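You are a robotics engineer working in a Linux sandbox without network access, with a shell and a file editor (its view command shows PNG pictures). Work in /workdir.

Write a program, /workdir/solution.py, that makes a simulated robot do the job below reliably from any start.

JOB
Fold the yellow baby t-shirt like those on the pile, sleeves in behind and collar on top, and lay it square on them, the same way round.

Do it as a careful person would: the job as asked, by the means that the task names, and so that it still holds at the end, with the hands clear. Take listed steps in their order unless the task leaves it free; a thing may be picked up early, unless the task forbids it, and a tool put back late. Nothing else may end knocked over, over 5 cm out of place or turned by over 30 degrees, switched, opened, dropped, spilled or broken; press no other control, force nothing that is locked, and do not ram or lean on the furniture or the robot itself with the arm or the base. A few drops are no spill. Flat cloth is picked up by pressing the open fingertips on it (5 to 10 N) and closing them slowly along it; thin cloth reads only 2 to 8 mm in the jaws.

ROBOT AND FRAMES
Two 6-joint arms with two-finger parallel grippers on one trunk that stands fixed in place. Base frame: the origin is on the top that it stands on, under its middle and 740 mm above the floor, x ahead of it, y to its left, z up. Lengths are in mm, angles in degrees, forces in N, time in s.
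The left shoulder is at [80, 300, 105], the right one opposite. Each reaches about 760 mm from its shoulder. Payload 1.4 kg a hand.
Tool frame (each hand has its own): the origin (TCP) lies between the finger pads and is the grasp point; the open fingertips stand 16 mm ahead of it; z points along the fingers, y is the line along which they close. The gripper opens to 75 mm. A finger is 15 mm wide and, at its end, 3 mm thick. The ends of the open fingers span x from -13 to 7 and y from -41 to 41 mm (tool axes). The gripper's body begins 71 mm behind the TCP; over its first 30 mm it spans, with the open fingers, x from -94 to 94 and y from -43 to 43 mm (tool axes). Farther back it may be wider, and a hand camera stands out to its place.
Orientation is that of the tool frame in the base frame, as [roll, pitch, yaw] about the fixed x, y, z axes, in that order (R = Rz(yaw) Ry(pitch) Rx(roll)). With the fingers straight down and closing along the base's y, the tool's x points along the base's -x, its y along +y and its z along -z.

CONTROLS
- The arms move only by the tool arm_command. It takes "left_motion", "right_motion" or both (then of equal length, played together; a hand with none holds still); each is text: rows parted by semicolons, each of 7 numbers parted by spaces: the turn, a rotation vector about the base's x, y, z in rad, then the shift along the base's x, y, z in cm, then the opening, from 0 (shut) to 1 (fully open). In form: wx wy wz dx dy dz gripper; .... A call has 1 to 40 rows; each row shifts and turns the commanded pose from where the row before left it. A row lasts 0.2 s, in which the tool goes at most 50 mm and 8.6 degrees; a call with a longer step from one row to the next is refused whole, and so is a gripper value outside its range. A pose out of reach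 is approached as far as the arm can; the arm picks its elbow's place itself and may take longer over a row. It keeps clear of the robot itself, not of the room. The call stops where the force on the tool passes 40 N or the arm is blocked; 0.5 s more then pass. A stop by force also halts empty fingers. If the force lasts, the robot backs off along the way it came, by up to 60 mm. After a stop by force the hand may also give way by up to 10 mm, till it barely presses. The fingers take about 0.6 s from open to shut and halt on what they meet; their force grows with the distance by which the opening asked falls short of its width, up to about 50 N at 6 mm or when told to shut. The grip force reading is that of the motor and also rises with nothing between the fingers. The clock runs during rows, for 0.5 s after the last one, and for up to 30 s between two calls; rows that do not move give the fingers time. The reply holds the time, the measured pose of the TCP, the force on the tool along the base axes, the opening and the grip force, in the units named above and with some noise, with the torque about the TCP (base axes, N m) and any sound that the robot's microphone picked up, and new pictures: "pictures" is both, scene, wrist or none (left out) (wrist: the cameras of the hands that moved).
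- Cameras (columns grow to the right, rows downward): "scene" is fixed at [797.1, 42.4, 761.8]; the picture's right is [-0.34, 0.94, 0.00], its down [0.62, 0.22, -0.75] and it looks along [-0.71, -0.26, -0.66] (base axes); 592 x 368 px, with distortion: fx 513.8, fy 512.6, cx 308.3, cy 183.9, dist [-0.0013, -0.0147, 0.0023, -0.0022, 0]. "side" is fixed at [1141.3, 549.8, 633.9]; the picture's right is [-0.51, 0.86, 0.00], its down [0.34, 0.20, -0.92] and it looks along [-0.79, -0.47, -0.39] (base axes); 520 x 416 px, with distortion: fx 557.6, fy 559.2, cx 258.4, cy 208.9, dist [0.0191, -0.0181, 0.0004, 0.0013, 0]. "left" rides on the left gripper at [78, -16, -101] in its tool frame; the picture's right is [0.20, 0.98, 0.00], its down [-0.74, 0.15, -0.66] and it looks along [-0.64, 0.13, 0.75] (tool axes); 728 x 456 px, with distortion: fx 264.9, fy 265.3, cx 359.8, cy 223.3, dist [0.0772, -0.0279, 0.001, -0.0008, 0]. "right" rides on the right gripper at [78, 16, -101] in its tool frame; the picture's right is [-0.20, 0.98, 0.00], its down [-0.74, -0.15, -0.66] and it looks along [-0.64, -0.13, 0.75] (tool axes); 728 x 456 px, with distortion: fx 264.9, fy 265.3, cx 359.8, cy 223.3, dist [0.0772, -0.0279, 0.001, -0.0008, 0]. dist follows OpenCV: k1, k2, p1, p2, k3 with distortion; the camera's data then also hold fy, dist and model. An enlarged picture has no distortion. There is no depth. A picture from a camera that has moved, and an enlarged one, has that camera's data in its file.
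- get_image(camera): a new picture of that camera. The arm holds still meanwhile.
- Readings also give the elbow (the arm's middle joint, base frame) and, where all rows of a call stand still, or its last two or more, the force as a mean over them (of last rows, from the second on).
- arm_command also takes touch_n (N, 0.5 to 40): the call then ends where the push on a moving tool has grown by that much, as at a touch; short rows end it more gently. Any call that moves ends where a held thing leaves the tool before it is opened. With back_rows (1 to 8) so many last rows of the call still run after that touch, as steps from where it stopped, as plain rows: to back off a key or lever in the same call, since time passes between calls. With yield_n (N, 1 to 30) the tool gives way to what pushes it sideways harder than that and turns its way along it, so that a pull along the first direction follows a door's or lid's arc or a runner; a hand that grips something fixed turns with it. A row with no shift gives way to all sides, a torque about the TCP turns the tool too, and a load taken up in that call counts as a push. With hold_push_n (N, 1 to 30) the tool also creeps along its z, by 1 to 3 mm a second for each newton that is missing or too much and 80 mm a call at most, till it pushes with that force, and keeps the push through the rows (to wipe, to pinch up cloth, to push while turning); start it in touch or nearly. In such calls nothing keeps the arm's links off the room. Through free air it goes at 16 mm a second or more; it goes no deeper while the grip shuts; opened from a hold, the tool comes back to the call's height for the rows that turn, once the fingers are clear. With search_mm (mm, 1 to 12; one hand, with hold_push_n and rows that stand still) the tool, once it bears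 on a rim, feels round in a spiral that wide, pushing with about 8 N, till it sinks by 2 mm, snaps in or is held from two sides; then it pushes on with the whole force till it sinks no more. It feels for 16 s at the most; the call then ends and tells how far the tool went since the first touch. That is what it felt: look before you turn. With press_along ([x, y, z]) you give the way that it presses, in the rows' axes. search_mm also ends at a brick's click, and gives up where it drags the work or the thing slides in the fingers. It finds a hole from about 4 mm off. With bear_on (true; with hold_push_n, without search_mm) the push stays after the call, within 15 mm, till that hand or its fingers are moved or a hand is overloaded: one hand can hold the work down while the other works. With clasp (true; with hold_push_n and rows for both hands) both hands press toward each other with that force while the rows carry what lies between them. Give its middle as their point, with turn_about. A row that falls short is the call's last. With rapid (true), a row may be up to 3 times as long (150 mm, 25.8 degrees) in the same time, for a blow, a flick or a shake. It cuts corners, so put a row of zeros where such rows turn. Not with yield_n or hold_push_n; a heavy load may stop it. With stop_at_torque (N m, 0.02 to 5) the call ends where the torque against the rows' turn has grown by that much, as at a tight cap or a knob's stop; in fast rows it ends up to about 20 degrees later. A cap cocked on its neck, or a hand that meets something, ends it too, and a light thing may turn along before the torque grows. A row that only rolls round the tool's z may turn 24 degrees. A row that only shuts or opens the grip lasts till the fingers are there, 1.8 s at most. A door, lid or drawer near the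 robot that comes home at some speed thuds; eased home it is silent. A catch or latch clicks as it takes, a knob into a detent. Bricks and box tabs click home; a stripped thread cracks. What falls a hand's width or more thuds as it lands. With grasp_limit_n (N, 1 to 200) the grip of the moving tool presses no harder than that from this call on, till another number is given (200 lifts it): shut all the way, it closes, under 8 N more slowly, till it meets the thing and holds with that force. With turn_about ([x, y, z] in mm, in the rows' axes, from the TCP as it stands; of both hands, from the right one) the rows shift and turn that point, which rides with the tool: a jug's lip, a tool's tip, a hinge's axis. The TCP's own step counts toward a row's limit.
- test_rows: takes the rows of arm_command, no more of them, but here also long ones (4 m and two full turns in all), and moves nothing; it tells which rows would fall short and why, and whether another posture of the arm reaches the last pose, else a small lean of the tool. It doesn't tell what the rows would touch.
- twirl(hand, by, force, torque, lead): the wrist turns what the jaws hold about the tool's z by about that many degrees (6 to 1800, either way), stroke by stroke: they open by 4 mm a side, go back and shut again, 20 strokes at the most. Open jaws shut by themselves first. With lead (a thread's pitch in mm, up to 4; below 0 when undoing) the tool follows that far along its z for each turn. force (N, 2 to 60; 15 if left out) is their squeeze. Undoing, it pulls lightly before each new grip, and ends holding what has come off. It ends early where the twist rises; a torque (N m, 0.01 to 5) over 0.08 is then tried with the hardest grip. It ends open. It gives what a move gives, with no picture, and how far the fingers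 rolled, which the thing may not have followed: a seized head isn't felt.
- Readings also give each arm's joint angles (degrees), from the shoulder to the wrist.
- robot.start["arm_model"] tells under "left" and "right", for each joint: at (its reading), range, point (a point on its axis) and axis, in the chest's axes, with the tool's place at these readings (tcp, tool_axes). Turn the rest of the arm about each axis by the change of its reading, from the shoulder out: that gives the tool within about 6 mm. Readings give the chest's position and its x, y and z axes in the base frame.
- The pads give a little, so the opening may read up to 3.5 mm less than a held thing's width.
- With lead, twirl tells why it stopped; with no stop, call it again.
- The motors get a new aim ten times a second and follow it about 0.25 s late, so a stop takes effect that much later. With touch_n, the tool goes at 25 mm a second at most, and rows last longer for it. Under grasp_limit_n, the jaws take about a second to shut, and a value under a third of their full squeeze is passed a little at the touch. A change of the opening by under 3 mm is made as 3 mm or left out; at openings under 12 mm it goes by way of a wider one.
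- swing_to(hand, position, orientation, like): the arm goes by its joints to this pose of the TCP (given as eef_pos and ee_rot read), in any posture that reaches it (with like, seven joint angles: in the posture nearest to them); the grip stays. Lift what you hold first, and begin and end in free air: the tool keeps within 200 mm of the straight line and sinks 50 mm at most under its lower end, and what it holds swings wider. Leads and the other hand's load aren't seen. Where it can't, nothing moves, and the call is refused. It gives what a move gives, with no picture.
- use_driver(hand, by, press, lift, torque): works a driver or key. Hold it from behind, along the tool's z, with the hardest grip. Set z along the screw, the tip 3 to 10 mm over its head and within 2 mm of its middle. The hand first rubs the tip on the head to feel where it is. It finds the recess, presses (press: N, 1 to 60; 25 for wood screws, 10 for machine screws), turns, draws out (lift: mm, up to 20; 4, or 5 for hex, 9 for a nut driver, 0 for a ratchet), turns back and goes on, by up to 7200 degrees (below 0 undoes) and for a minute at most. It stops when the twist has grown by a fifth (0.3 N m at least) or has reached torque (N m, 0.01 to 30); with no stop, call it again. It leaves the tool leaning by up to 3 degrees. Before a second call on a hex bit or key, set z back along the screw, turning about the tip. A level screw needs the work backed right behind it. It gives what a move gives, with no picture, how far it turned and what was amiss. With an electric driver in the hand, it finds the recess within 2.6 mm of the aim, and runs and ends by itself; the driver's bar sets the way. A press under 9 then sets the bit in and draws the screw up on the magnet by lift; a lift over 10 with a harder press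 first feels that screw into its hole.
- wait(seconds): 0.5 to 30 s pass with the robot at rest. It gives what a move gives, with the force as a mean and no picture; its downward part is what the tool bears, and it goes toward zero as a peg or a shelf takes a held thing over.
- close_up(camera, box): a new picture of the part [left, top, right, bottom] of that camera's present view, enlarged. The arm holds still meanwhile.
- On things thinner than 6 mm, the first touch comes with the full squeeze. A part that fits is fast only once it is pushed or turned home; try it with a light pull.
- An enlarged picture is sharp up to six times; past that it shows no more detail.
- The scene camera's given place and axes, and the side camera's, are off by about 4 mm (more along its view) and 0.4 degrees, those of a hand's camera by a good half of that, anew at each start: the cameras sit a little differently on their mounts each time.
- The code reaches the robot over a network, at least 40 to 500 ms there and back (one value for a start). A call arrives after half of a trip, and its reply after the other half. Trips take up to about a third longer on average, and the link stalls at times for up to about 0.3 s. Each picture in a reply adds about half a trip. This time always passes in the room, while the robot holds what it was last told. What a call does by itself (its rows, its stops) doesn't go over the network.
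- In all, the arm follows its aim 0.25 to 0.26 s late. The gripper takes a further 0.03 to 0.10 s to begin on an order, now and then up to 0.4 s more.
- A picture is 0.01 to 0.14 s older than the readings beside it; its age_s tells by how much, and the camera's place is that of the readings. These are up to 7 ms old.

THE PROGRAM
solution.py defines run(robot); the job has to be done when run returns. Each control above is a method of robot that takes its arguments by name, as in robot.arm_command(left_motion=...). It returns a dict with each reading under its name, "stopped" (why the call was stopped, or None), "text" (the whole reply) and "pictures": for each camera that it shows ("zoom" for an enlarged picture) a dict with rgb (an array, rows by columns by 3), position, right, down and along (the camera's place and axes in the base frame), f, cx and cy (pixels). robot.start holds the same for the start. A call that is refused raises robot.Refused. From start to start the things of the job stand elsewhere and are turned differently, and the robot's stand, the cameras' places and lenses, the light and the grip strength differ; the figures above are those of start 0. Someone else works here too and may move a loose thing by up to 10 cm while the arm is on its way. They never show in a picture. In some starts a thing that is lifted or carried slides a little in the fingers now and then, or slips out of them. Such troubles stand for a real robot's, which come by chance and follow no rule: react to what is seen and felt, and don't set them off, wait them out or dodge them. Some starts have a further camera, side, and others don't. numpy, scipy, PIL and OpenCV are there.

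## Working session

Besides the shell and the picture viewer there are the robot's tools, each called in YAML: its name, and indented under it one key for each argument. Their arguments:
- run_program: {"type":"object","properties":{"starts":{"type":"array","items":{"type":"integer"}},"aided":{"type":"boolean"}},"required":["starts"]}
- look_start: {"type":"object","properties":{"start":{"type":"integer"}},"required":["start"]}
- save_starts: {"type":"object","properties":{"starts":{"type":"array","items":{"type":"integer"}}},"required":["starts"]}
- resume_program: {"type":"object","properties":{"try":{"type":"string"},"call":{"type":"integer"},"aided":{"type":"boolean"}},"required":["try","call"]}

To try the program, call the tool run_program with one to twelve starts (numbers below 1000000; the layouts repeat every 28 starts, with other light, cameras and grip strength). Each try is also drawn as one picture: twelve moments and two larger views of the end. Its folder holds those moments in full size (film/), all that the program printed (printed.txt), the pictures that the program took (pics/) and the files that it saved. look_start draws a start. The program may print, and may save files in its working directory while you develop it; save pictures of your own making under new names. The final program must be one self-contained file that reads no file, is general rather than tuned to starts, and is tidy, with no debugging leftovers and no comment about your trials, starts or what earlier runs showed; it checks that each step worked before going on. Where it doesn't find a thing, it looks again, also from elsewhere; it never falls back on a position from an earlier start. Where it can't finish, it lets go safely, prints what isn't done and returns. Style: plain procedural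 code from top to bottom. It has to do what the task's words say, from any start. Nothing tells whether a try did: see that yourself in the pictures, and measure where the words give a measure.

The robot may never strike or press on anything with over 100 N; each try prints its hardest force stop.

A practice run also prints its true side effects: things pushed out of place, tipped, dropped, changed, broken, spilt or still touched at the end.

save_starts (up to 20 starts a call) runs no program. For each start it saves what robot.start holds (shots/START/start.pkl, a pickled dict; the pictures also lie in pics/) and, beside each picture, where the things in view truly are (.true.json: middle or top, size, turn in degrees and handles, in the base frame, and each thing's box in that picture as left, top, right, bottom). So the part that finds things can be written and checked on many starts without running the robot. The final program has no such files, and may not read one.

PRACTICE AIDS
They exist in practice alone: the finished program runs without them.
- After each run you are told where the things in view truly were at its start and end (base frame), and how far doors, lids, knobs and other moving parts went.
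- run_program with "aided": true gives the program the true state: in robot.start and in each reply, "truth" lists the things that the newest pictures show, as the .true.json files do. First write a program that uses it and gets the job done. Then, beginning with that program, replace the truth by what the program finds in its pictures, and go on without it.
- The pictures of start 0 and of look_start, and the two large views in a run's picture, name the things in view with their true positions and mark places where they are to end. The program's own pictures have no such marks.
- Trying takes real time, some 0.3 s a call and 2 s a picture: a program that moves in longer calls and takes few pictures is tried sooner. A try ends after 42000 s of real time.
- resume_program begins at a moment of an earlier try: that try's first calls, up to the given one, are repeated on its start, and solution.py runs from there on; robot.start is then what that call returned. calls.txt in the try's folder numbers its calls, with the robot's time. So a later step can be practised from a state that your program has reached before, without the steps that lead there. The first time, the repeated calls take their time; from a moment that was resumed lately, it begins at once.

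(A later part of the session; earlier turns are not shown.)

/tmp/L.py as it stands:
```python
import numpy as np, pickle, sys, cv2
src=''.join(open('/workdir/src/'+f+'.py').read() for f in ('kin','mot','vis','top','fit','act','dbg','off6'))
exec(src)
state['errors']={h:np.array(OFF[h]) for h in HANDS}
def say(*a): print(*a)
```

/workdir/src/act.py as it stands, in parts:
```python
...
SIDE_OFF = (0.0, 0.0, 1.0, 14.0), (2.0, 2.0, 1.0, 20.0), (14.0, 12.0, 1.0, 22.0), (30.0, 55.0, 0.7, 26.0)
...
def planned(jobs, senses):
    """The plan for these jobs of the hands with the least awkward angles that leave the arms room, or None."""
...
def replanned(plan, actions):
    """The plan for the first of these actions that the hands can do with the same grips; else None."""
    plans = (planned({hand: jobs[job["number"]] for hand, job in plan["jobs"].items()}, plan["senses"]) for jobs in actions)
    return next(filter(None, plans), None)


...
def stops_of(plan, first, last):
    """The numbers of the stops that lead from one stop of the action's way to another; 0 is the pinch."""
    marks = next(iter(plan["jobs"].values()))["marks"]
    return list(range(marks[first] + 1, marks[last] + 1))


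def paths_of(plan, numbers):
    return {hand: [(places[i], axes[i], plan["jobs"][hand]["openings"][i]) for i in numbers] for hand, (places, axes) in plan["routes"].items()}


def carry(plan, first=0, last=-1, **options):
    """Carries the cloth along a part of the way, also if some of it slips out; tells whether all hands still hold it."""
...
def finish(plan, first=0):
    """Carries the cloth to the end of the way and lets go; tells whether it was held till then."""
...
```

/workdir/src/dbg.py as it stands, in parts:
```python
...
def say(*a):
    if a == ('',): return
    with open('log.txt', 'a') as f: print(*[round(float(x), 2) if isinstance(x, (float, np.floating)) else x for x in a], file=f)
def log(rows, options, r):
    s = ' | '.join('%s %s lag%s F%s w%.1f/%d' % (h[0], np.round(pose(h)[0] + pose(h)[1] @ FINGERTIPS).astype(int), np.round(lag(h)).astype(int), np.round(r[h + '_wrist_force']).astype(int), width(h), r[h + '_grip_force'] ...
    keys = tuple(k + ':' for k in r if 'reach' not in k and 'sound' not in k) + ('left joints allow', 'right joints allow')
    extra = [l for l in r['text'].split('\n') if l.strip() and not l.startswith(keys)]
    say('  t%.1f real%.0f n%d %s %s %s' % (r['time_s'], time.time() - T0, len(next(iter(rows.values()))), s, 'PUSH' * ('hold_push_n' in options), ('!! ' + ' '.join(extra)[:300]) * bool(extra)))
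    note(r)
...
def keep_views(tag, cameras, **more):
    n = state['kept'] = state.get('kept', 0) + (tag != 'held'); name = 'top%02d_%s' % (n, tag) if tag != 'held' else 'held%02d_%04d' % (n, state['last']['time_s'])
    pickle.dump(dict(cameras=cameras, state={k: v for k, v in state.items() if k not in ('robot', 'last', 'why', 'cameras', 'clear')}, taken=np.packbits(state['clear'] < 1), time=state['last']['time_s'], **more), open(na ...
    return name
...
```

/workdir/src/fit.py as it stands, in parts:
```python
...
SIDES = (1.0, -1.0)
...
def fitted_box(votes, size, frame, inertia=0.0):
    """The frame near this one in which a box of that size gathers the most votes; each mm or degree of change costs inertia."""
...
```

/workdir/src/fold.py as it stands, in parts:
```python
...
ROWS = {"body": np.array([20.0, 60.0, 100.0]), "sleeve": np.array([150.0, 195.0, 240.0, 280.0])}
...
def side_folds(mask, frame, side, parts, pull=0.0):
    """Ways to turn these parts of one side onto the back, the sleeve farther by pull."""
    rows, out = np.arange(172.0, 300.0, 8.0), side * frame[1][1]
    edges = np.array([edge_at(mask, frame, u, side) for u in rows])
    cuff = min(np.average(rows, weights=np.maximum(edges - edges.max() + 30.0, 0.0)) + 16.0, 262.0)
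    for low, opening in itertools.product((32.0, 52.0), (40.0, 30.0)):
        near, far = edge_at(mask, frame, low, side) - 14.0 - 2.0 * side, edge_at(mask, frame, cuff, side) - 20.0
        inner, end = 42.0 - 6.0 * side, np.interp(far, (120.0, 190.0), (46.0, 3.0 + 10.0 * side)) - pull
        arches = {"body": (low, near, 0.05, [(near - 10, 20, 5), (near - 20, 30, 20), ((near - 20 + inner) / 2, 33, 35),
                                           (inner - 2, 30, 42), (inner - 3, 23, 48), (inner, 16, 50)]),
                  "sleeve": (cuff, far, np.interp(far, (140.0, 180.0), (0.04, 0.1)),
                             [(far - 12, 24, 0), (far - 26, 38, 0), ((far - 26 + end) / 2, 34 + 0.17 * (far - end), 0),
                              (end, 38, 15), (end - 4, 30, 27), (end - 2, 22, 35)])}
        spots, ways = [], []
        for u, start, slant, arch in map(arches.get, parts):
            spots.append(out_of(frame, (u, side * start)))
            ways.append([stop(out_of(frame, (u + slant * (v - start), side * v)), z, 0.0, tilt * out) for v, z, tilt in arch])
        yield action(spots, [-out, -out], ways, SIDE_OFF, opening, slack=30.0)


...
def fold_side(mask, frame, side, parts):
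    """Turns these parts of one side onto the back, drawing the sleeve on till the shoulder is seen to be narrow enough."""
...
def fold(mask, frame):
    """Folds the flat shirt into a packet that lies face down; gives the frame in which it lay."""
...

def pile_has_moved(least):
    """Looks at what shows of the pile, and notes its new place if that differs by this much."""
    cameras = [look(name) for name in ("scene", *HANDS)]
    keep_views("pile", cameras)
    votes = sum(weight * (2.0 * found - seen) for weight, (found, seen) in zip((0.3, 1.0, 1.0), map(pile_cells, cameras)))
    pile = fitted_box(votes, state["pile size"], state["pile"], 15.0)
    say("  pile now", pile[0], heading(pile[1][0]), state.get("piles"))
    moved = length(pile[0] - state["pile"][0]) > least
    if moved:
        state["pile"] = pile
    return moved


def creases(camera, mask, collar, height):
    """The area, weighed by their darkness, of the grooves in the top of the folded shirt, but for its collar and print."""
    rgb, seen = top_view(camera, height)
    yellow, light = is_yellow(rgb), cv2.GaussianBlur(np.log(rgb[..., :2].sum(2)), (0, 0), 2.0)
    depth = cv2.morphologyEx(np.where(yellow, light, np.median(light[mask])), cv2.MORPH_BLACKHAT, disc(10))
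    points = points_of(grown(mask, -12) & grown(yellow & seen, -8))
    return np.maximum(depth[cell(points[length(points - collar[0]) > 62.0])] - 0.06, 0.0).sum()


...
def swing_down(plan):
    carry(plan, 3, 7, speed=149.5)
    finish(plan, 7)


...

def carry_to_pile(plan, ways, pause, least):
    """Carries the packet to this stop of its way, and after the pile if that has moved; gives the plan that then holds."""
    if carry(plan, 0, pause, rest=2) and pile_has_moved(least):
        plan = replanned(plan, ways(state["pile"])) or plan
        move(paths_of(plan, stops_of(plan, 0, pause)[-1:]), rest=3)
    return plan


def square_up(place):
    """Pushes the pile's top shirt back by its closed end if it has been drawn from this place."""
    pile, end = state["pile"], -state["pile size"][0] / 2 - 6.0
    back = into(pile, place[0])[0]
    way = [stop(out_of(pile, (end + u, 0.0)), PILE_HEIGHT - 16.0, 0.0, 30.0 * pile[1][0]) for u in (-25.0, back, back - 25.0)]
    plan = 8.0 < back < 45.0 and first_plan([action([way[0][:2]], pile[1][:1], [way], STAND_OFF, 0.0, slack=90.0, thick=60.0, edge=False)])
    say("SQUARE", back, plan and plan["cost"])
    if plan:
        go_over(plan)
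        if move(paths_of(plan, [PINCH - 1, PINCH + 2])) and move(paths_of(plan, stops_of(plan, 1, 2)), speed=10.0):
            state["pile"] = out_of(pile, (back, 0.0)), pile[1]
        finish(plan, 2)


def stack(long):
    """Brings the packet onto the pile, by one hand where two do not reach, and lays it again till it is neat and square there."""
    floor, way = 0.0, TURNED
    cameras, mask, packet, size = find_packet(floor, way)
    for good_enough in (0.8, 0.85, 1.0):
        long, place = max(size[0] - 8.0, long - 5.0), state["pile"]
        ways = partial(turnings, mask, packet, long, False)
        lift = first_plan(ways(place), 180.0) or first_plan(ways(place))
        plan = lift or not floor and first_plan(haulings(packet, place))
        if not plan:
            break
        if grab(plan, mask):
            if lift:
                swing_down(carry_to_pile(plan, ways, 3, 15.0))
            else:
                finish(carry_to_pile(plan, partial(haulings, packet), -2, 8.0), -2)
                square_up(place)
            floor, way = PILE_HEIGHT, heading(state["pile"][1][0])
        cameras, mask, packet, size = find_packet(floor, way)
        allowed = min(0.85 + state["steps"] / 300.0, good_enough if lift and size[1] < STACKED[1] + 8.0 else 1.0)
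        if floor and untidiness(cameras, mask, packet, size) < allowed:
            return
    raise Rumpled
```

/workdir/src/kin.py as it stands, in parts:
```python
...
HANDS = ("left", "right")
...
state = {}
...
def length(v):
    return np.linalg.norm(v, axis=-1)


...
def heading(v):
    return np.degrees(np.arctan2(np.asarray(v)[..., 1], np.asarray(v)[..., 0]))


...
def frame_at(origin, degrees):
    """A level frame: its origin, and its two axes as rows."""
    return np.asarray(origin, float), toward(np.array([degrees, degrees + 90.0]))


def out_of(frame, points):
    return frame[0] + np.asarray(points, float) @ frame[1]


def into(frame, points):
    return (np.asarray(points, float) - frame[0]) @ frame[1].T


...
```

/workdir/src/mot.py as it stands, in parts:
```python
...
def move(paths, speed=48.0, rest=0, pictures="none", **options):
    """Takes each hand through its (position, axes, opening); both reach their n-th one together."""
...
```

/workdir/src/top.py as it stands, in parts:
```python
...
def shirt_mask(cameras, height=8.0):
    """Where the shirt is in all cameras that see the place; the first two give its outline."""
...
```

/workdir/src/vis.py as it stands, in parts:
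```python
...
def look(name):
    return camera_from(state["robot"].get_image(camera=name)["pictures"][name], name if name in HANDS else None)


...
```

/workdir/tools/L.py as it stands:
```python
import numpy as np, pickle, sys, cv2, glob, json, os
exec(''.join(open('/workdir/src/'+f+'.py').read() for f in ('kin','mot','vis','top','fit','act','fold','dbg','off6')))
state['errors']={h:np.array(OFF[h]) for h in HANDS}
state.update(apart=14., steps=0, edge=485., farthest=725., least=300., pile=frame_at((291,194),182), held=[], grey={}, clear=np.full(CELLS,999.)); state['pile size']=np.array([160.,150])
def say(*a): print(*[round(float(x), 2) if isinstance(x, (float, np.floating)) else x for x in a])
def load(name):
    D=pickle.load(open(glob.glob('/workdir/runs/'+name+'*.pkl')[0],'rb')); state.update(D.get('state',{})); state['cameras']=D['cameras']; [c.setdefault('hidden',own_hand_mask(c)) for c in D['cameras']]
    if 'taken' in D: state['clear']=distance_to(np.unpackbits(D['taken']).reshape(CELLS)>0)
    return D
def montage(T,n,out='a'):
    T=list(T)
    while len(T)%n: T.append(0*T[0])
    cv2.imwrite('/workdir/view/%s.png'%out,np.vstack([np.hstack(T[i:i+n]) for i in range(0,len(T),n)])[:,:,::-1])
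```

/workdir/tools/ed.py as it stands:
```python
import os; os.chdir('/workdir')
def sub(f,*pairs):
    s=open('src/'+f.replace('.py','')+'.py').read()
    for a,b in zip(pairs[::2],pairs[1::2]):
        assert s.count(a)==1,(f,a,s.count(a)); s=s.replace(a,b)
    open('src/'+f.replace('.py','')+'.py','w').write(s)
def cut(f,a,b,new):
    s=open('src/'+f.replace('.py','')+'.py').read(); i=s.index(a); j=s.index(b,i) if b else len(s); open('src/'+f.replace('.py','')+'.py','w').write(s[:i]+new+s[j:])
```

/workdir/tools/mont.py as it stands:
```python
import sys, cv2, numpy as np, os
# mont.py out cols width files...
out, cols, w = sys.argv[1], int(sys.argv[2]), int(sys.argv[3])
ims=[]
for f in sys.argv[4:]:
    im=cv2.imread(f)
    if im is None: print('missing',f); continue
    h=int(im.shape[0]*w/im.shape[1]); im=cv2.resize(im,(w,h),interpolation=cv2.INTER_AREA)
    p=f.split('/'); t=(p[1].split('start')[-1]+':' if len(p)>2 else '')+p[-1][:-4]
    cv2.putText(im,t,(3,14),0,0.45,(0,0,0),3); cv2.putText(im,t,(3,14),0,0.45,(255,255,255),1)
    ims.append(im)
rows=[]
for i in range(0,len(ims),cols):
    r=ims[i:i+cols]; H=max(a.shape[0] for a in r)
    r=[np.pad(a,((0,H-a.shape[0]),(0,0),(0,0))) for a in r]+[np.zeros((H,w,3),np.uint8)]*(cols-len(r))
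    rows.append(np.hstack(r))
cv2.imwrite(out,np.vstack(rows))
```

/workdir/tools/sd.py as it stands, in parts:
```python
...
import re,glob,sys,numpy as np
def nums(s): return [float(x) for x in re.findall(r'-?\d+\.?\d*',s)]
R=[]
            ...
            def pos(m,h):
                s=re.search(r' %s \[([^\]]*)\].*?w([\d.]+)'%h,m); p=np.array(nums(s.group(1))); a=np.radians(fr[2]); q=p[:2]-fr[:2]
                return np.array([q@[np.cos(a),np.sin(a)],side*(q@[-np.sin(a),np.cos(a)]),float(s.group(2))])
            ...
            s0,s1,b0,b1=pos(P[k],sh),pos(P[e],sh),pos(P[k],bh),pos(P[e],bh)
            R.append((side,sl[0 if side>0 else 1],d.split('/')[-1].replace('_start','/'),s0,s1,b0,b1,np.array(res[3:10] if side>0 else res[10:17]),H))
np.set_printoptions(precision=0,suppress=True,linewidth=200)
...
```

View /workdir/view/a.png

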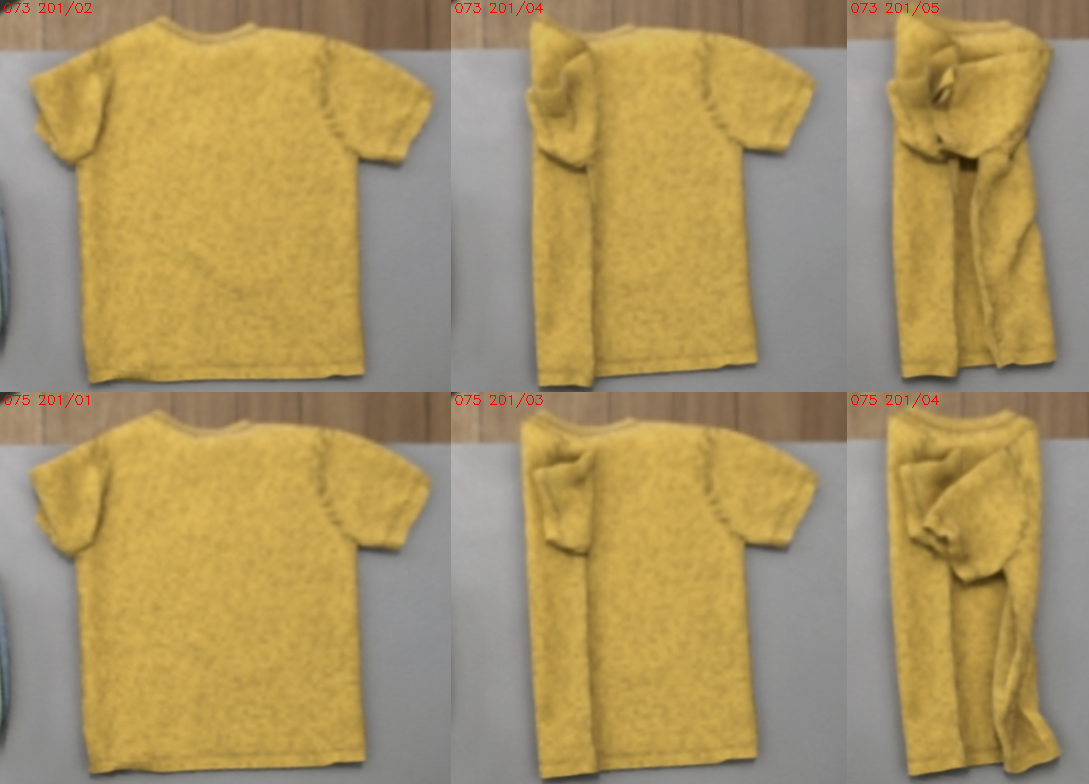

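```bash
cd /workdir; for r in 072 073 075; do echo == $r; awk '/^SIDE -1/{f=1} f{print} f&&/^  edges/{exit}' runs/${r}_start201/log.txt | grep '^  t\|held' | sed -n 2,10p | cut -c1-150; done; cat > /tmp/x.py <<'EOF'
exec(open('/workdir/tools/L.py').read())
T=[]
for r in ('072','073','075'):
    f=sorted(glob.glob('/workdir/runs/%s_start201/held*.pkl'%r)); f=[g for g in f if pickle.load(open(g,'rb'))['side']<0][0]
    D=load(f[14:-4]); c=D['cameras'][0]; T.append(c['rgb'][:,:])
    g=[g for g in sorted(glob.glob('/workdir/runs/%s_start201/top*fold_side.pkl'%r))][1]; P=pickle.load(open(g,'rb'))['plan']
    for h,(pl,ax) in P['routes'].items():
        print(r,h,'yaw',np.array([heading(a[:,1]) for a in ax[2:-3]]),'zx',np.degrees(np.arcsin(ax[2:-3,0,2])),'zy',np.degrees(np.arcsin(ax[2:-3,1,2])))
montage(T,2)
EOF
python3 /tmp/x.py
```

```text
== 072
  t233.7 real1066 n2 l [ 182 -176   29] lag[-4  1 -2] F[-1  4 -2] w40.0/0 | r [ 404 -220   27] lag[9 0 2] F[2 0 0] w40.0/0  
  t234.9 real1072 n2 l [ 177 -166    3] lag[-2 -7  0] F[ 1 -4  3] w40.0/0 | r [ 417 -219    7] lag[ 3 -1 -1] F[-1 -1  2] w40.0/0  
  t237.2 real1101 n8 l [ 179 -160    1] lag[-3  4 -5] F[ 1 -4 10] w2.4/54 | r [ 427 -202   -1] lag[-11  -1  -5] F[ 0 -2  9] w2.4/54 PUSH 
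  t239.5 real1133 n8 l [169 -84  25] lag[-2 -8  7] F[ 1 -3  0] w2.4/54 | r [387 -37  36] lag[-1 -8  3] F[-2 -4 -1] w2.4/54  
  held [80. 80. 80. 78.] [1, 1, 1, 1]
  t241.1 real1151 n1 l [172 -92  33] lag[-4  0  0] F[-2  2  0] w2.4/54 | r [386 -39  38] lag[-1 -1  1] F[-3 -3  0] w2.4/54  
  held [78. 78. 78. 76.] [1, 1, 1, 1]
  t243.0 real1177 n3 l [169 -91  17] lag[-1 -3  1] F[-1 -2  2] w2.4/55 | r [385 -33  23] lag[ 0 -4  1] F[-2 -3  0] w2.4/55  
  t244.5 real1196 n4 l [168 -73  85] lag[-3  9 -4] F[ 0  1 -2] w26.0/0 | r [383  -9  78] lag[-1  1  5] F[ 1  0 -1] w26.0/0  
== 073
  t265.3 real917 n2 l [ 188 -172   29] lag[-2  2 -2] F[-2  5 -2] w40.0/0 | r [ 398 -220   29] lag[ 6  0 -2] F[-1  0  1] w40.0/0  
  t266.4 real921 n2 l [ 183 -160    2] lag[ 1 -7  1] F[ 2 -5  3] w40.0/0 | r [ 407 -219    6] lag[ 3 -1 -2] F[-1  0  2] w40.0/0  
  t269.2 real948 n8 l [ 178 -153    0] lag[-1  1 -5] F[0 1 9] w2.4/54 | r [ 410 -205   -4] lag[-1  3 -5] F[-3 -2 11] w4.0/9 PUSH 
  t271.7 real978 n9 l [165 -81  28] lag[ 0 -7  4] F[ 1 -3  0] w2.4/55 | r [402 -34  41] lag[-2 -2 -2] F[-3 -4 -2] w4.0/8  
  held [62. 71. 78. 83.] [1, 1, 1, 1]
  t273.3 real998 n1 l [164 -86  30] lag[ 1 -3  3] F[ 2 -3  0] w2.4/55 | r [401 -29  42] lag[-1  0 -2] F[-4 -3 -1] w4.0/8  
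  held [59. 67. 75. 81.] [1, 1, 1, 1]
  t274.8 real1016 n2 l [167 -85  18] lag[-1 -6  1] F[-1  1  2] w2.4/55 | r [399 -26  27] lag[ 1 -1 -3] F[-1 -2  1] w4.0/8  
  t276.3 real1029 n4 l [163 -73  88] lag[ 1 12 -5] F[ 0  0 -1] w25.6/0 | r [401   1  81] lag[-3  2  2] F[ 0  1 -1] w25.6/0  
== 075
  t241.2 real240 n2 l [ 191 -178   31] lag[-3  2 -2] F[-3  6 -1] w40.0/0 | r [ 403 -222   28] lag[ 7  1 -1] F[ 0 -1  0] w40.0/0  
  t242.3 real243 n2 l [ 185 -168    3] lag[ 1 -7  1] F[ 2 -5  2] w40.0/0 | r [ 413 -222    5] lag[ 2  0 -2] F[0 0 1] w40.0/0  
  t244.6 real264 n8 l [ 179 -162    1] lag[-1  1 -5] F[ 3 -4 10] w2.4/54 | r [ 418 -207   -3] lag[-3  3 -5] F[-2 -2 10] w2.4/55 PUSH 
  t247.2 real290 n9 l [167 -85  28] lag[ 2 -4  4] F[ 2 -3  0] w2.4/55 | r [382 -27  43] lag[-3 -3 -3] F[-3 -3 -1] w2.4/54  
  held [71. 72. 73. 75.] [1, 1, 1, 1]
  t248.6 real304 n2 l [168 -88  18] lag[ 1 -3  1] F[0 0 2] w2.4/55 | r [380 -24  26] lag[-1 -4 -2] F[-3 -3 -1] w2.0/55  
  t250.3 real318 n4 l [166 -66  80] lag[1 4 1] F[ 0  0 -3] w26.0/0 | r [381   1  79] lag[-4  1  2] F[ 0 -1 -2] w26.0/0  
  held True
  t255.4 real326 n22 l [297 303 373] lag[-1 -2  0] F[ 1 -1  0] w0.0/41 | r [ 199 -567  331] lag[-1  0  1] F[1 0 3] w0.0/42  
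072 left yaw [87. 87. 87. 88. 90. 91. 94. 98. 99.] zx [13. 14. 13. 10. 11. 11. 11. 13. 15.] zy [  1.   1.  -2. -17. -31. -37. -40. -39. -40.]
072 right yaw [105. 105. 106. 103. 100.  94.  88.  84.  83.] zx [30. 30. 28. 17.  7.  7.  9. 13. 15.] zy [ 10.  10.  10.   5.   1.  -8. -16. -21. -23.]
073 left yaw [-64. -64. -65. -71. -71. -68. -64. -61. -60.] zx [-16. -16. -14.  -4.   1.   1.  -1.  -2.  -1.] zy [ -6.  -6.  -7. -18. -30. -36. -40. -41. -42.]
073 right yaw [90. 90. 90. 90. 90. 91. 93. 94. 95.] zx [16. 16. 16. 14. 12.  9. 10. 11. 12.] zy [  2.   2.   1.  -1.  -6. -12. -14. -16. -17.]
075 left yaw [-60. -60. -62. -70. -71. -66. -60. -55. -54.] zx [-19. -19. -16.  -3.   3.   4.   3.   5.   6.] zy [ -9.  -9.  -9. -18. -29. -36. -39. -39. -40.]
075 right yaw [93. 93. 93. 94. 97. 98. 99. 98. 99.] zx [18. 18. 18. 17. 15. 12. 13. 13. 14.] zy [  3.   3.   3.   6.   6.  -2.  -8. -12. -13.]
```

View /workdir/view/a.png

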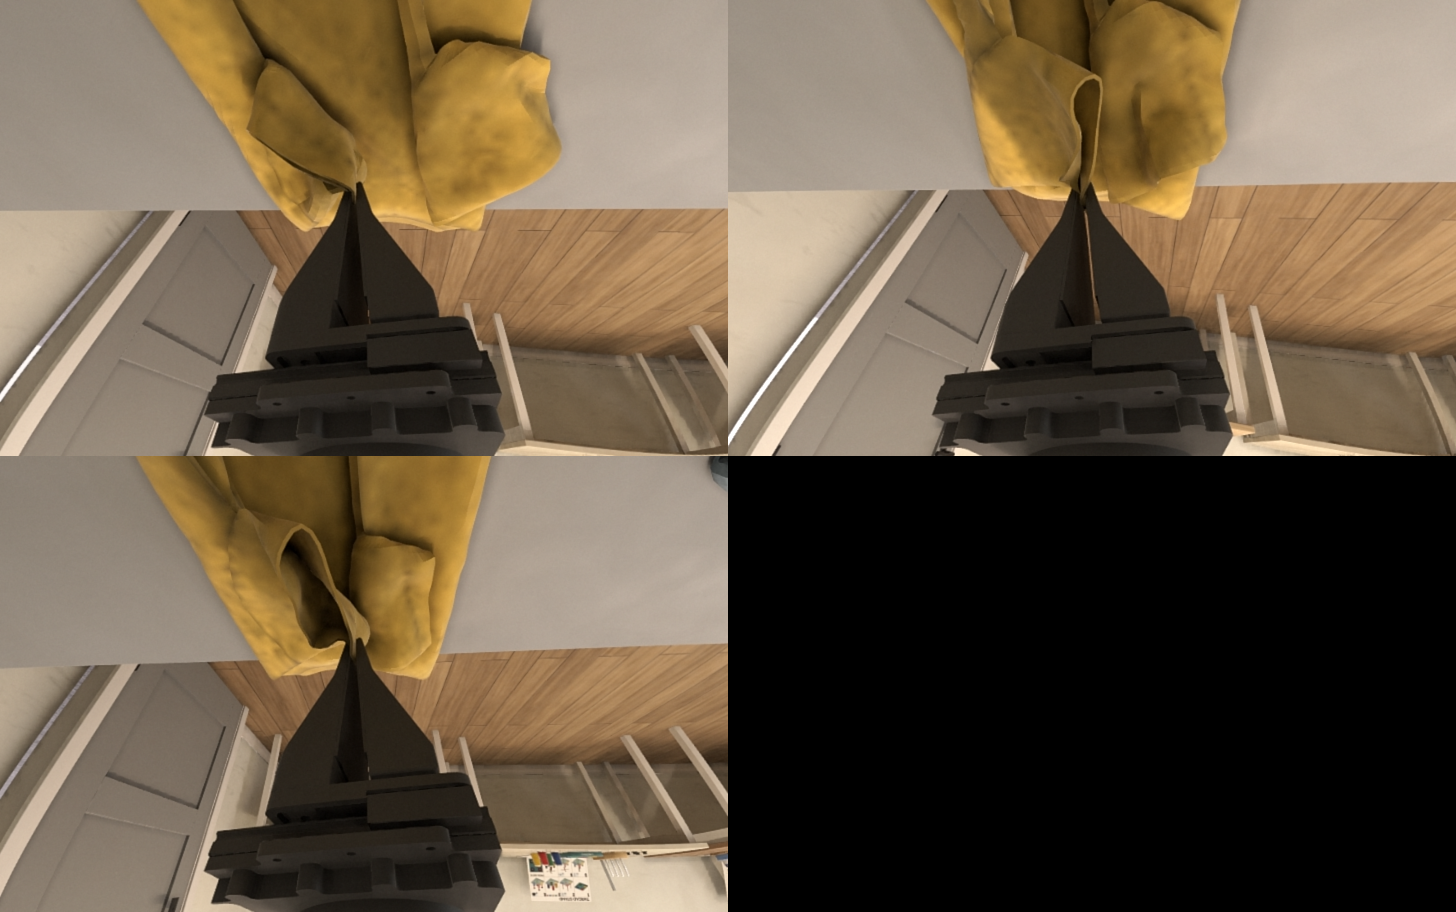

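```bash
cd /workdir; cat > /tmp/x.py <<'EOF'
import sys; sys.argv=['','0','06[1689]*','07*']
exec(open('/workdir/tools/L.py').read())
src=open('/workdir/tools/sd.py').read().replace("res[10:17]),H))","res[10:17]),H,pos(P[k-1],bh),pos(P[k-2],bh),side*(res[1]-fr[1]),pos(P[k-1],sh),d+'/'+L[i+1].split()[1],fr[2],bh,sh))")
exec(src)
out=[]
for r in R:
    if abs(r[7]-73).max()>35 or not os.path.exists(r[13]+'.pkl'): continue
    P=pickle.load(open(r[13]+'.pkl','rb'))['plan']; a=[]
    for h in r[15:17]:
        ax=P['routes']['left' if h=='l' else 'right'][1]
        y=lambda A:(heading(A[:,1])-r[14])%180-90
        x=lambda A:(heading(A[:,0])-r[14]+90)%180-90
        a+=[r[0]*y(ax[2]),r[0]*y(ax[-5]),np.degrees(np.arcsin(ax[2][0,2])),np.degrees(np.arcsin(ax[-5][0,2])),r[0]*np.degrees(np.arcsin(ax[-5][1,2]))]
    out.append((r[0],r[2],[r[1],r[3][0],r[4][0]-r[3][0],r[4][1],r[9][1],r[5][2],r[6][0]-r[5][0],r[6][1],r[11]]+a,r[7]))
pickle.dump(out,open('/tmp/sd.pkl','wb'))
EOF
python3 /tmp/x.py; cat > /tmp/y.py <<'EOF'
import pickle,numpy as np
out=pickle.load(open('/tmp/sd.pkl','rb')); np.set_printoptions(precision=1,suppress=True,linewidth=200)
names='sleeve su sdu se bpre bw bdu be hemshift by0 by1 bl0 bl1 bt1 sy0 sy1 sl0 sl1 st1'.split()
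for side in (1,-1):
    Q=[r for r in out if r[0]==side]; X=np.array([r[2] for r in Q]); Y=np.array([r[3] for r in Q])
    ridge=(Y[:,0]*.6+Y[:,4]*.4)-Y[:,1:3].mean(1)
    print(side,len(Q),'ridge',ridge.mean().round(1),ridge.std().round(1))
    Z=(X-X.mean(0))/X.std(0); B=np.linalg.solve(Z.T@Z+4*np.eye(len(names)),Z.T@(ridge-ridge.mean()))
    for n,m,s,b,z in zip(names,X.mean(0),X.std(0),B,Z.T): print(n.ljust(9),'%6.1f %5.1f coef %5.1f corr %5.2f'%(m,s,b,np.corrcoef(z,ridge)[0,1]))
    if side<0:
        for i in np.argsort(-ridge)[:14]: print(Q[i][1],int(ridge[i]),X[i].astype(int))
EOF
python3 /tmp/y.py
```

```text
1 68 ridge -1.5 1.4
sleeve     169.5  15.8 coef  -0.5 corr -0.14
su         255.2   8.2 coef   0.1 corr  0.02
sdu        -12.2   6.9 coef   0.3 corr  0.07
se          39.5  15.5 coef   0.2 corr  0.33
bpre       127.0   8.2 coef   0.3 corr  0.23
bw           2.7   0.8 coef  -0.3 corr -0.22
bdu        -10.8   3.5 coef  -0.1 corr -0.11
be          36.0  10.9 coef   0.1 corr  0.08
hemshift    -4.4   8.4 coef  -0.1 corr  0.13
by0         -9.6   6.1 coef   0.4 corr -0.32
by1        -13.2  13.6 coef  -1.1 corr -0.40
bl0         -0.3   6.0 coef  -0.3 corr -0.34
bl1          2.7   6.4 coef   0.6 corr -0.24
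bt1         43.7   4.1 coef  -0.1 corr -0.24
sy0          0.4   7.7 coef   0.3 corr -0.05
sy1         13.3   7.2 coef  -0.2 corr -0.00
sl0         11.5   4.7 coef   0.1 corr  0.20
sl1         29.3   7.4 coef   0.1 corr  0.10
st1         20.1   4.3 coef  -0.2 corr -0.04
-1 82 ridge 3.1 4.7
sleeve     179.4  15.6 coef   0.9 corr  0.46
su         258.1   6.4 coef  -0.5 corr -0.07
sdu        -15.1   7.7 coef  -1.4 corr -0.20
se          27.2  13.9 coef   0.5 corr -0.24
bpre       121.5   4.5 coef   0.4 corr  0.23
bw           2.6   0.6 coef   0.0 corr  0.12
bdu         -6.3   2.8 coef  -1.0 corr -0.14
be          48.3   6.0 coef  -0.8 corr -0.10
hemshift     9.3   6.2 coef   1.6 corr  0.39
by0         -7.8   9.6 coef  -1.8 corr -0.56
by1        -11.7  11.0 coef   0.4 corr -0.51
bl0         -6.2  10.6 coef  -1.1 corr -0.50
bl1          2.4   8.9 coef   0.2 corr -0.23
bt1         45.1   4.2 coef   0.5 corr  0.31
sy0         -2.8   6.2 coef   0.2 corr  0.39
sy1          7.1   7.4 coef  -0.2 corr -0.28
sl0         17.5   6.5 coef  -0.8 corr -0.11
sl1         11.6   4.1 coef   0.5 corr  0.06
st1         22.7   3.0 coef  -0.2 corr -0.24
069/114 14 [186 252 -18  23 122   2  -5  52  13 -23 -21 -16   2  46   0   1  16  17  20]
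075/201 13 [197 267 -23  -2 125   2  -5  44  14 -25 -30 -18   5  39   1  -3  18  13  11]
066/67 13 [176 260 -12  34 122   2  -8  55  12 -26 -17 -21   6  45  -2   2  14  10  24]
071/173 11 [190 244 -11  19 114   4  -4  37  14 -18 -27 -13  -7  50   2   5  11  12  23]
071/180 11 [207 258 -11   9 122   2  -6  41   5 -22 -22 -17 -10  46   1   0  12  10  21]
072/196 10 [202 256 -14   1 120   2  -6  47  14 -19 -21 -14  -5  48   1   1  16   6  21]
069/119 10 [193 253 -19  25 123   2  -9  50  12  -8 -17  -6   5  45   1   6  21  10  20]
072/208 10 [199 255 -11   6 115   3  -5  43  13 -22 -24 -17  -8  46  -2   0  11   9  22]
069/137 9 [194 260 -23  32 118   2  -4  49  13 -18 -25 -20 -10  49  13  19  14   5  25]
069/117 9 [181 260 -19  31 122   2  -5  50   6 -20 -21 -14  -4  46   0   3  14  10  21]
069/125 9 [201 264 -35  27 120   2  -9  51  13   0 -10   0  19  45  -3   0  28  29  24]
066/83 9 [165 250 -14  29 118   2  -4  54  14 -24 -20 -18   2  48   0   6  12  11  24]
069/131 9 [196 258 -26  23 127   2 -10  53   9  -6 -15  -7   5  45   2   6  17   7  20]
070/149 7 [202 262 -16   9 124   2  -8  39   3  -5 -19  -3   3  49   2   3  19  15  20]
```

```bash
cd /workdir; cat > /tmp/x.py <<'EOF'
exec(open('/workdir/tools/L.py').read())
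import multiprocessing as mp, re
def nums(s): return [float(x) for x in re.findall(r'-?\d+\.?\d*',s)]
def job(name):
    d='/workdir/runs/'+name.replace('/','_start'); L=open(d+'/log.txt').read().split('\n'); o=[]
    for i,l in enumerate(L):
        if l.startswith('  edges'): fr=nums(l)[:3]
        if l.startswith('SIDE -1'):
            D=load(d[14:]+'/'+L[i+1].split()[1]); mask=shirt_mask(D['cameras'],9.); frame=frame_at(fr[:2],fr[2])
            for k,jobs in enumerate(side_folds(mask,frame,-1.,list(ROWS))):
              if k in (0,2):
                for slack in (30.,8.):
                    jobs[0]['slack']=slack
                    for s in itertools.product(SIDES,repeat=2):
                        p=planned(dict(zip(HANDS,jobs)),s)
                        if p and p['cost']<200:
                            ax=p['routes']['left'][1]; o.append('%d/%d%s c%d y%d l%d'%(k,slack,''.join('+-'[x<0] for x in s),p['cost'],(heading(ax[2][:,1])-fr[2])%180-90,np.degrees(np.arcsin(ax[2][0,2]))))
            return name,fr,' | '.join(o)
for r in mp.Pool(2).map(job,'069/114 075/201 072/201 066/67 071/173 071/180 072/196 072/208 069/137 069/117 072/210 072/215'.split()): print(*r)
EOF
python3 /tmp/x.py
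```

```text
069/114 [152.0, -38.0, 4.1] 0/30++ c48 y-6 l16 | 0/30-+ c55 y25 l-18 | 0/8++ c56 y-5 l16 | 0/8-+ c121 y-7 l-3 | 2/30++ c87 y-14 l15 | 2/30-+ c42 y-8 l0 | 2/8++ c66 y-4 l20 | 2/8-+ c46 y-7 l0
075/201 [137.0, -46.0, 4.5] 0/30++ c65 y-12 l12 | 0/30-+ c59 y24 l-19 | 0/8++ c79 y-7 l13 | 2/30++ c53 y-8 l17 | 2/30-+ c120 y-15 l-1 | 2/8++ c56 y-7 l17
072/201 [138.0, -47.0, 5.2] 0/30++ c67 y-12 l13 | 0/30-+ c67 y24 l-19 | 0/8++ c79 y-7 l14 | 2/30++ c50 y-8 l18 | 2/30-+ c103 y-16 l-1 | 2/8++ c60 y-7 l18
066/67 [159.0, -48.0, 2.0] 0/30++ c71 y-14 l14 | 0/30-+ c39 y27 l-23 | 0/8++ c88 y-7 l14 | 2/30++ c42 y-12 l17 | 2/30-+ c78 y-8 l-1 | 2/8++ c39 y-7 l19 | 2/8-+ c61 y-8 l-1
071/173 [135.0, -39.0, 2.3] 0/30++ c59 y0 l7 | 0/30-+ c48 y19 l-13 | 0/8++ c56 y0 l10 | 2/30++ c71 y0 l10 | 2/8++ c69 y0 l10 | 2/8-+ c59 y-6 l-4
071/180 [130.0, -44.0, 4.2] 0/30++ c71 y-10 l11 | 0/30-+ c79 y23 l-18 | 0/8++ c70 y-7 l11 | 2/30++ c53 y-9 l16 | 2/30-+ c35 y27 l-20 | 2/8++ c67 y-6 l16
072/196 [147.0, -26.0, -3.6] 0/30++ c41 y9 l4 | 0/30-+ c42 y22 l-15 | 0/8++ c44 y3 l5 | 0/8-+ c82 y4 l-9 | 2/30++ c48 y9 l10 | 2/30-+ c57 y-3 l-4 | 2/8++ c49 y4 l9 | 2/8-+ c53 y-2 l-4
072/208 [130.0, -43.0, 2.8] 0/30++ c55 y-7 l10 | 0/30-+ c33 y24 l-18 | 0/8++ c59 y-5 l11 | 2/30++ c53 y-6 l14 | 2/8++ c54 y-5 l15
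069/137 [127.0, -43.0, 3.0] 0/30++ c59 y-2 l7 | 0/30-+ c28 y20 l-20 | 0/8++ c64 y-2 l7 | 2/30++ c48 y-4 l12 | 2/30-+ c39 y24 l-17 | 2/8++ c54 y-4 l12
069/117 [138.0, -40.0, 3.7] 0/30++ c50 y-4 l11 | 0/30-+ c46 y22 l-16 | 0/8++ c47 y-4 l12 | 2/30++ c55 y-4 l14 | 2/8++ c60 y-4 l14 | 2/8-+ c83 y-7 l-3
072/210 [171.0, -22.0, -1.7] 0/30++ c31 y-4 l14 | 0/30-+ c36 y2 l0 | 0/8++ c31 y-1 l15 | 0/8-+ c35 y3 l0 | 2/30++ c29 y-2 l24 | 2/30-+ c38 y3 l3 | 2/8++ c32 y0 l24 | 2/8-+ c32 y4 l4
072/215 [172.0, -21.0, -4.1] 0/30++ c81 y-6 l3 | 0/30-+ c46 y5 l-10 | 0/8++ c92 y-2 l3 | 0/8-+ c41 y3 l-10 | 2/30++ c66 y-12 l20 | 2/30-+ c32 y7 l-6 | 2/8++ c67 y-1 l15 | 2/8-+ c37 y4 l-6
```

```bash
cd /workdir; python3 - <<'EOF'
exec(open('/workdir/tools/ed.py').read())
sub('fold','ways, SIDE_OFF, opening, slack=30.0)','ways, SIDE_OFF, opening, slack=15.0)','(0.04, 0.1)),','(0.04, 0.08)),')
cut('fold','def pile_has_moved','def creases','''def pile_now():
    """The pile's frame by what shows of it beside the carried packet."""
    cameras = [look(name) for name in ("scene", *HANDS)]
    keep_views("pile", cameras)
    votes = sum(weight * (2.0 * found - seen) for weight, (found, seen) in zip((0.3, 1.0, 1.0), map(pile_cells, cameras)))
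    return fitted_box(votes, state["pile size"], state["pile"], 15.0)


''')
cut('fold','def carry_to_pile','def square_up','''def carry_to_pile(plan, ways, hauled):
    """Takes the packet to the pile, follows that if it has been moved or the hauled packet has drawn it along, and lays the packet down."""
    pause, place = -2 if hauled else 3, state["pile"]
    pile = pile_now() if carry(plan, 0, pause, rest=2) else place
    say("  pile now", pile[0], heading(pile[1][0]), state.get("piles"))
    if hauled:
        pile = out_of(place, (np.clip(into(place, pile[0])[0] + 4.0, -35.0, 0.0), 0.0)), place[1]
    if length(pile[0] - place[0]) > (6.0 if hauled else 15.0):
        state["pile"], plan = pile, replanned(plan, ways(pile)) or plan
        move(paths_of(plan, stops_of(plan, 0, pause)[-1:]), rest=3)
    if hauled:
        finish(plan, pause)
        square_up(place)
    else:
        swing_down(plan)


''')
sub('fold','''            if lift:
                swing_down(carry_to_pile(plan, ways, 3, 15.0))
            else:
                finish(carry_to_pile(plan, partial(haulings, packet), -2, 8.0), -2)
                square_up(place)
''','''            carry_to_pile(plan, ways if lift else partial(haulings, packet), not lift)
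''')
s=open('src/fold.py').read(); i=s.index('def carry_to_pile'); j=s.index('def square_up'); k=s.index('def stack')
open('src/fold.py','w').write(s[:i]+s[j:k]+s[i:j]+s[k:])
EOF
cat tools/ac.py | head -40; python3 tools/ac.py '072*'
```

```text
# ac.py RUNGLOB.. : every result on the pile with its measures
exec(open('/workdir/tools/L.py').read())
T=[]; k=float(os.environ.get('K',1.35)); H=112
keep=zoom=lambda *a:None
for f in sorted(sum((glob.glob('/workdir/runs/'+a+'/top*end.pkl') for a in sys.argv[1:]),[])):
    if os.environ.get('LAST') and f!=sorted(glob.glob(os.path.dirname(f)+'/top*.pkl'))[-1]: continue
    D=load(f[14:-4]); m=shirt_mask(D['cameras'],58.); mid=points_of(m).mean(0)
    if not floor_at(mid): continue
    packet,size=packet_in(m,heading(state['pile'][1][0])); out=[]
    say=lambda *a: out.extend(a)
    u=untidiness(D['cameras'],m,packet,size)
    c=min(D['cameras'],key=lambda c:length(c['position'][:2]-mid)+(m&~top_view(c,65)[1]).sum()/10)
    im=np.clip(top_view(c,65)[0]*140,0,255).astype(np.uint8); dots=np.indices(CELLS).sum(0)%8<3
    pb=box(state['pile'],(-84,94),(-81,81)); im[pb&~grown(pb,-1)&dots]=(0,0,255); im[m&~grown(m,-1)&dots]=(255,0,255)
    q=cell(state['pile'][0]); im=np.pad(im,((H,H),(H,H),(0,0)))[q[0]:q[0]+2*H,q[1]:q[1]+2*H][::-1,::-1]
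    im=cv2.resize(im,None,fx=k,fy=k,interpolation=cv2.INTER_CUBIC); im=np.pad(im,((30,0),(0,0),(0,0)))
    fm=lambda a:' '.join('%d'%v for v in a)
    cv2.putText(im,'%s %.2f  %s'%(f.split('start')[1][:-8].replace('top',''),u,fm(out[1])),(3,12),0,0.45,(255,255,255),1); cv2.putText(im,fm(out[3]),(3,27),0,0.45,(255,255,0),1); T.append(im)
n=int(os.environ.get('N',6))
for j in range(0,len(T),4*n): montage(T[j:j+4*n],n,'abcdef'[j//(4*n)])
print(len(T))
14
```

View /workdir/view/a.png

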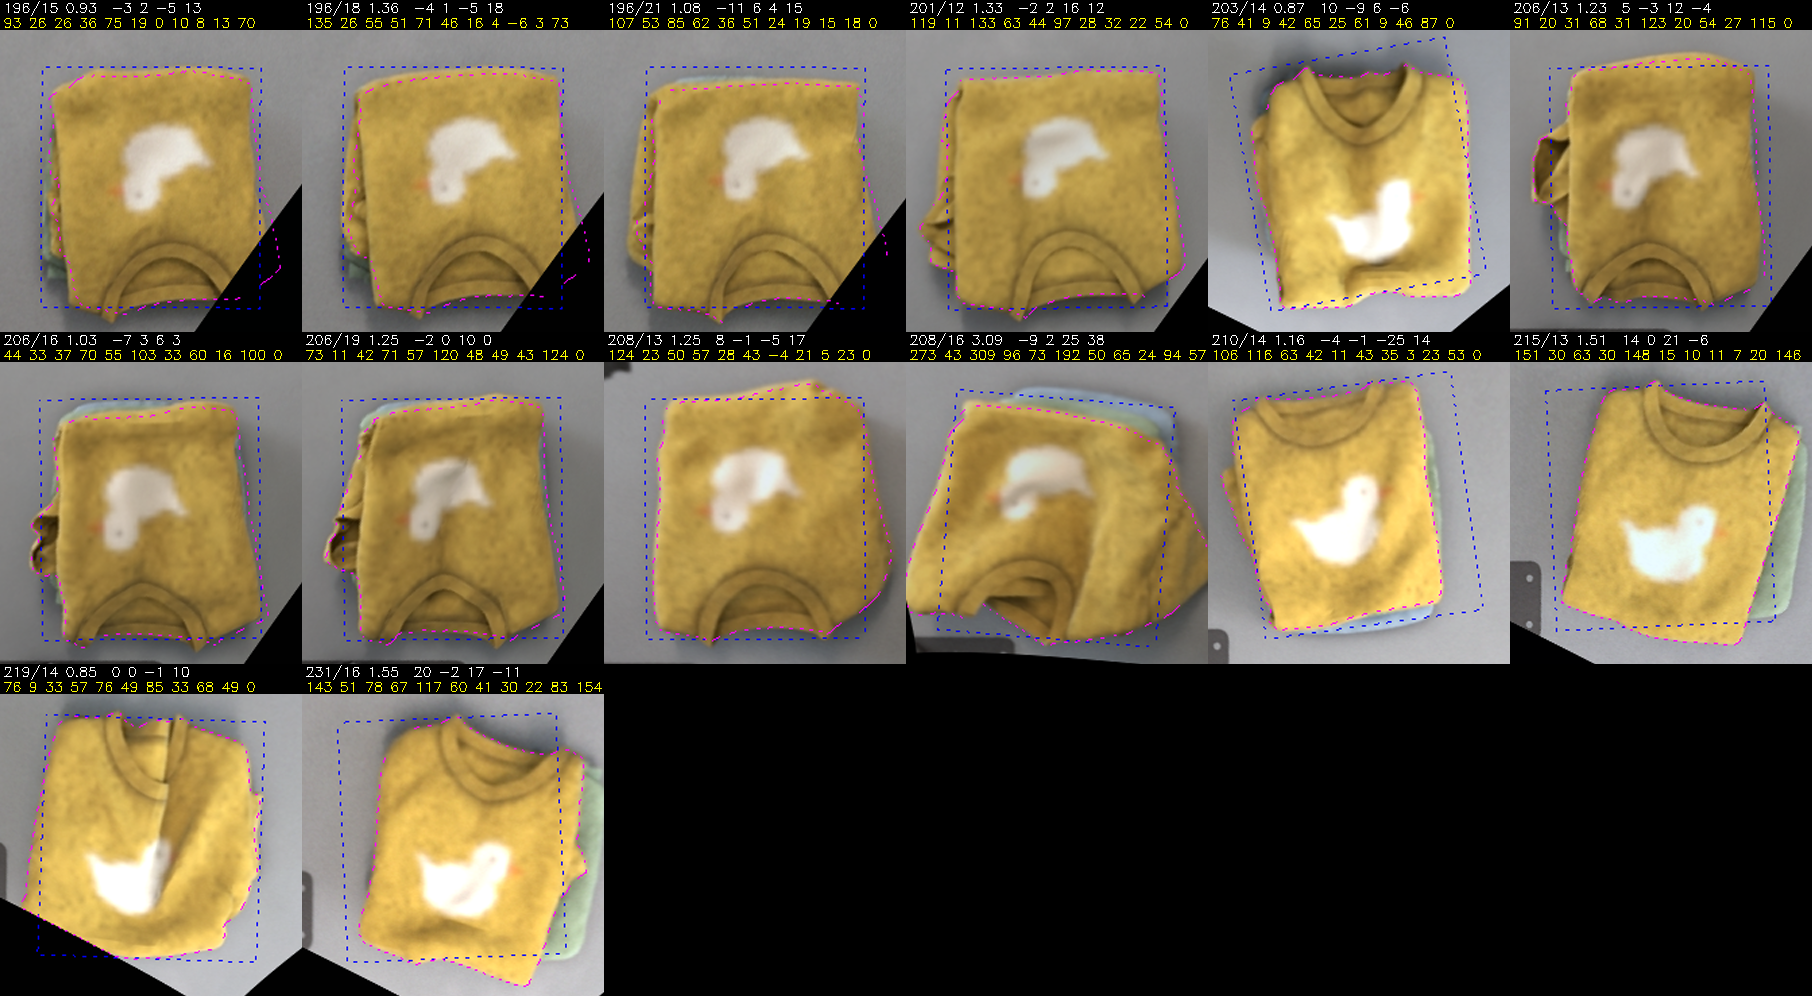

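```bash
cd /workdir; grep KEPT runs/072_start219/log.txt | tail -4 | cut -c1-220;  grep KEPT runs/072_start203/log.txt | tail -1 | cut -c1-220; grep -h 'KEPT.*_end' runs/07[012]*/log.txt | sed 's/.*\], \([0-9]*\)\].*/\1/' | tr '\n' ' '; python3 tools/mont.py view/a.png 3 500 $(ls runs/072_start219/pics/*zoom*.png | tail -1) $(ls runs/072_start203/pics/*zoom*.png | tail -1) $(ls runs/072_start208/pics/*zoom*.png | head -1) $(ls runs/072_start219/top1[0-2]*.png)
```

```text
KEPT top10_fold t 305.9 area 49960 cost 69 [[[164, -62, 17], [163, -5, 17], [393, 32, 19], [388, -90, 15]], [489, -58, 6], 38] {1: [100, -519, -91], 0: [96, -516, -93]}
KEPT top11_turn_over t 330.3 area 25196 cost 75 [[[493, -95, 3], [495, -33, 11], [399, 37, 23], [386, -91, 11]], [486, -61, 2], 39] {1: [100, -519, -91], 0: [96, -516, -93]}
KEPT top12_stack t 357.0 area 27315 cost 3 [[[234, -106, 8], [270, -7, 3], [337, 43, 6], [324, -95, 15]], [238, -37, 2], 37] {1: [100, -519, -91], 0: [96, -516, -93]}
KEPT top14_end t 403.2 area 26013 cost None [[[193, -481, 50], [170, -531, 44], [130, -606, 32], [98, -483, 56]], [190, -533, 67], 76] {1: [103, -518, -94], 0: [95, -516, -93]}
KEPT top14_end t 367.7 area 25249 cost None [[[172, -488, 50], [182, -573, 54], [127, -597, 49], [115, -511, 49]], [200, -556, 43], 77] {1: [120, -556, -90], 0: [130, -553, -90]}
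85 87 84 81 83 92 82 84 77 74 85 73 79 77 92 82 81 78 81 89 78 75 75 74 73 78 78 76 74 77 73 73 78 77 75 73 77 87 87 90 81 81 82 75 76 77 
```

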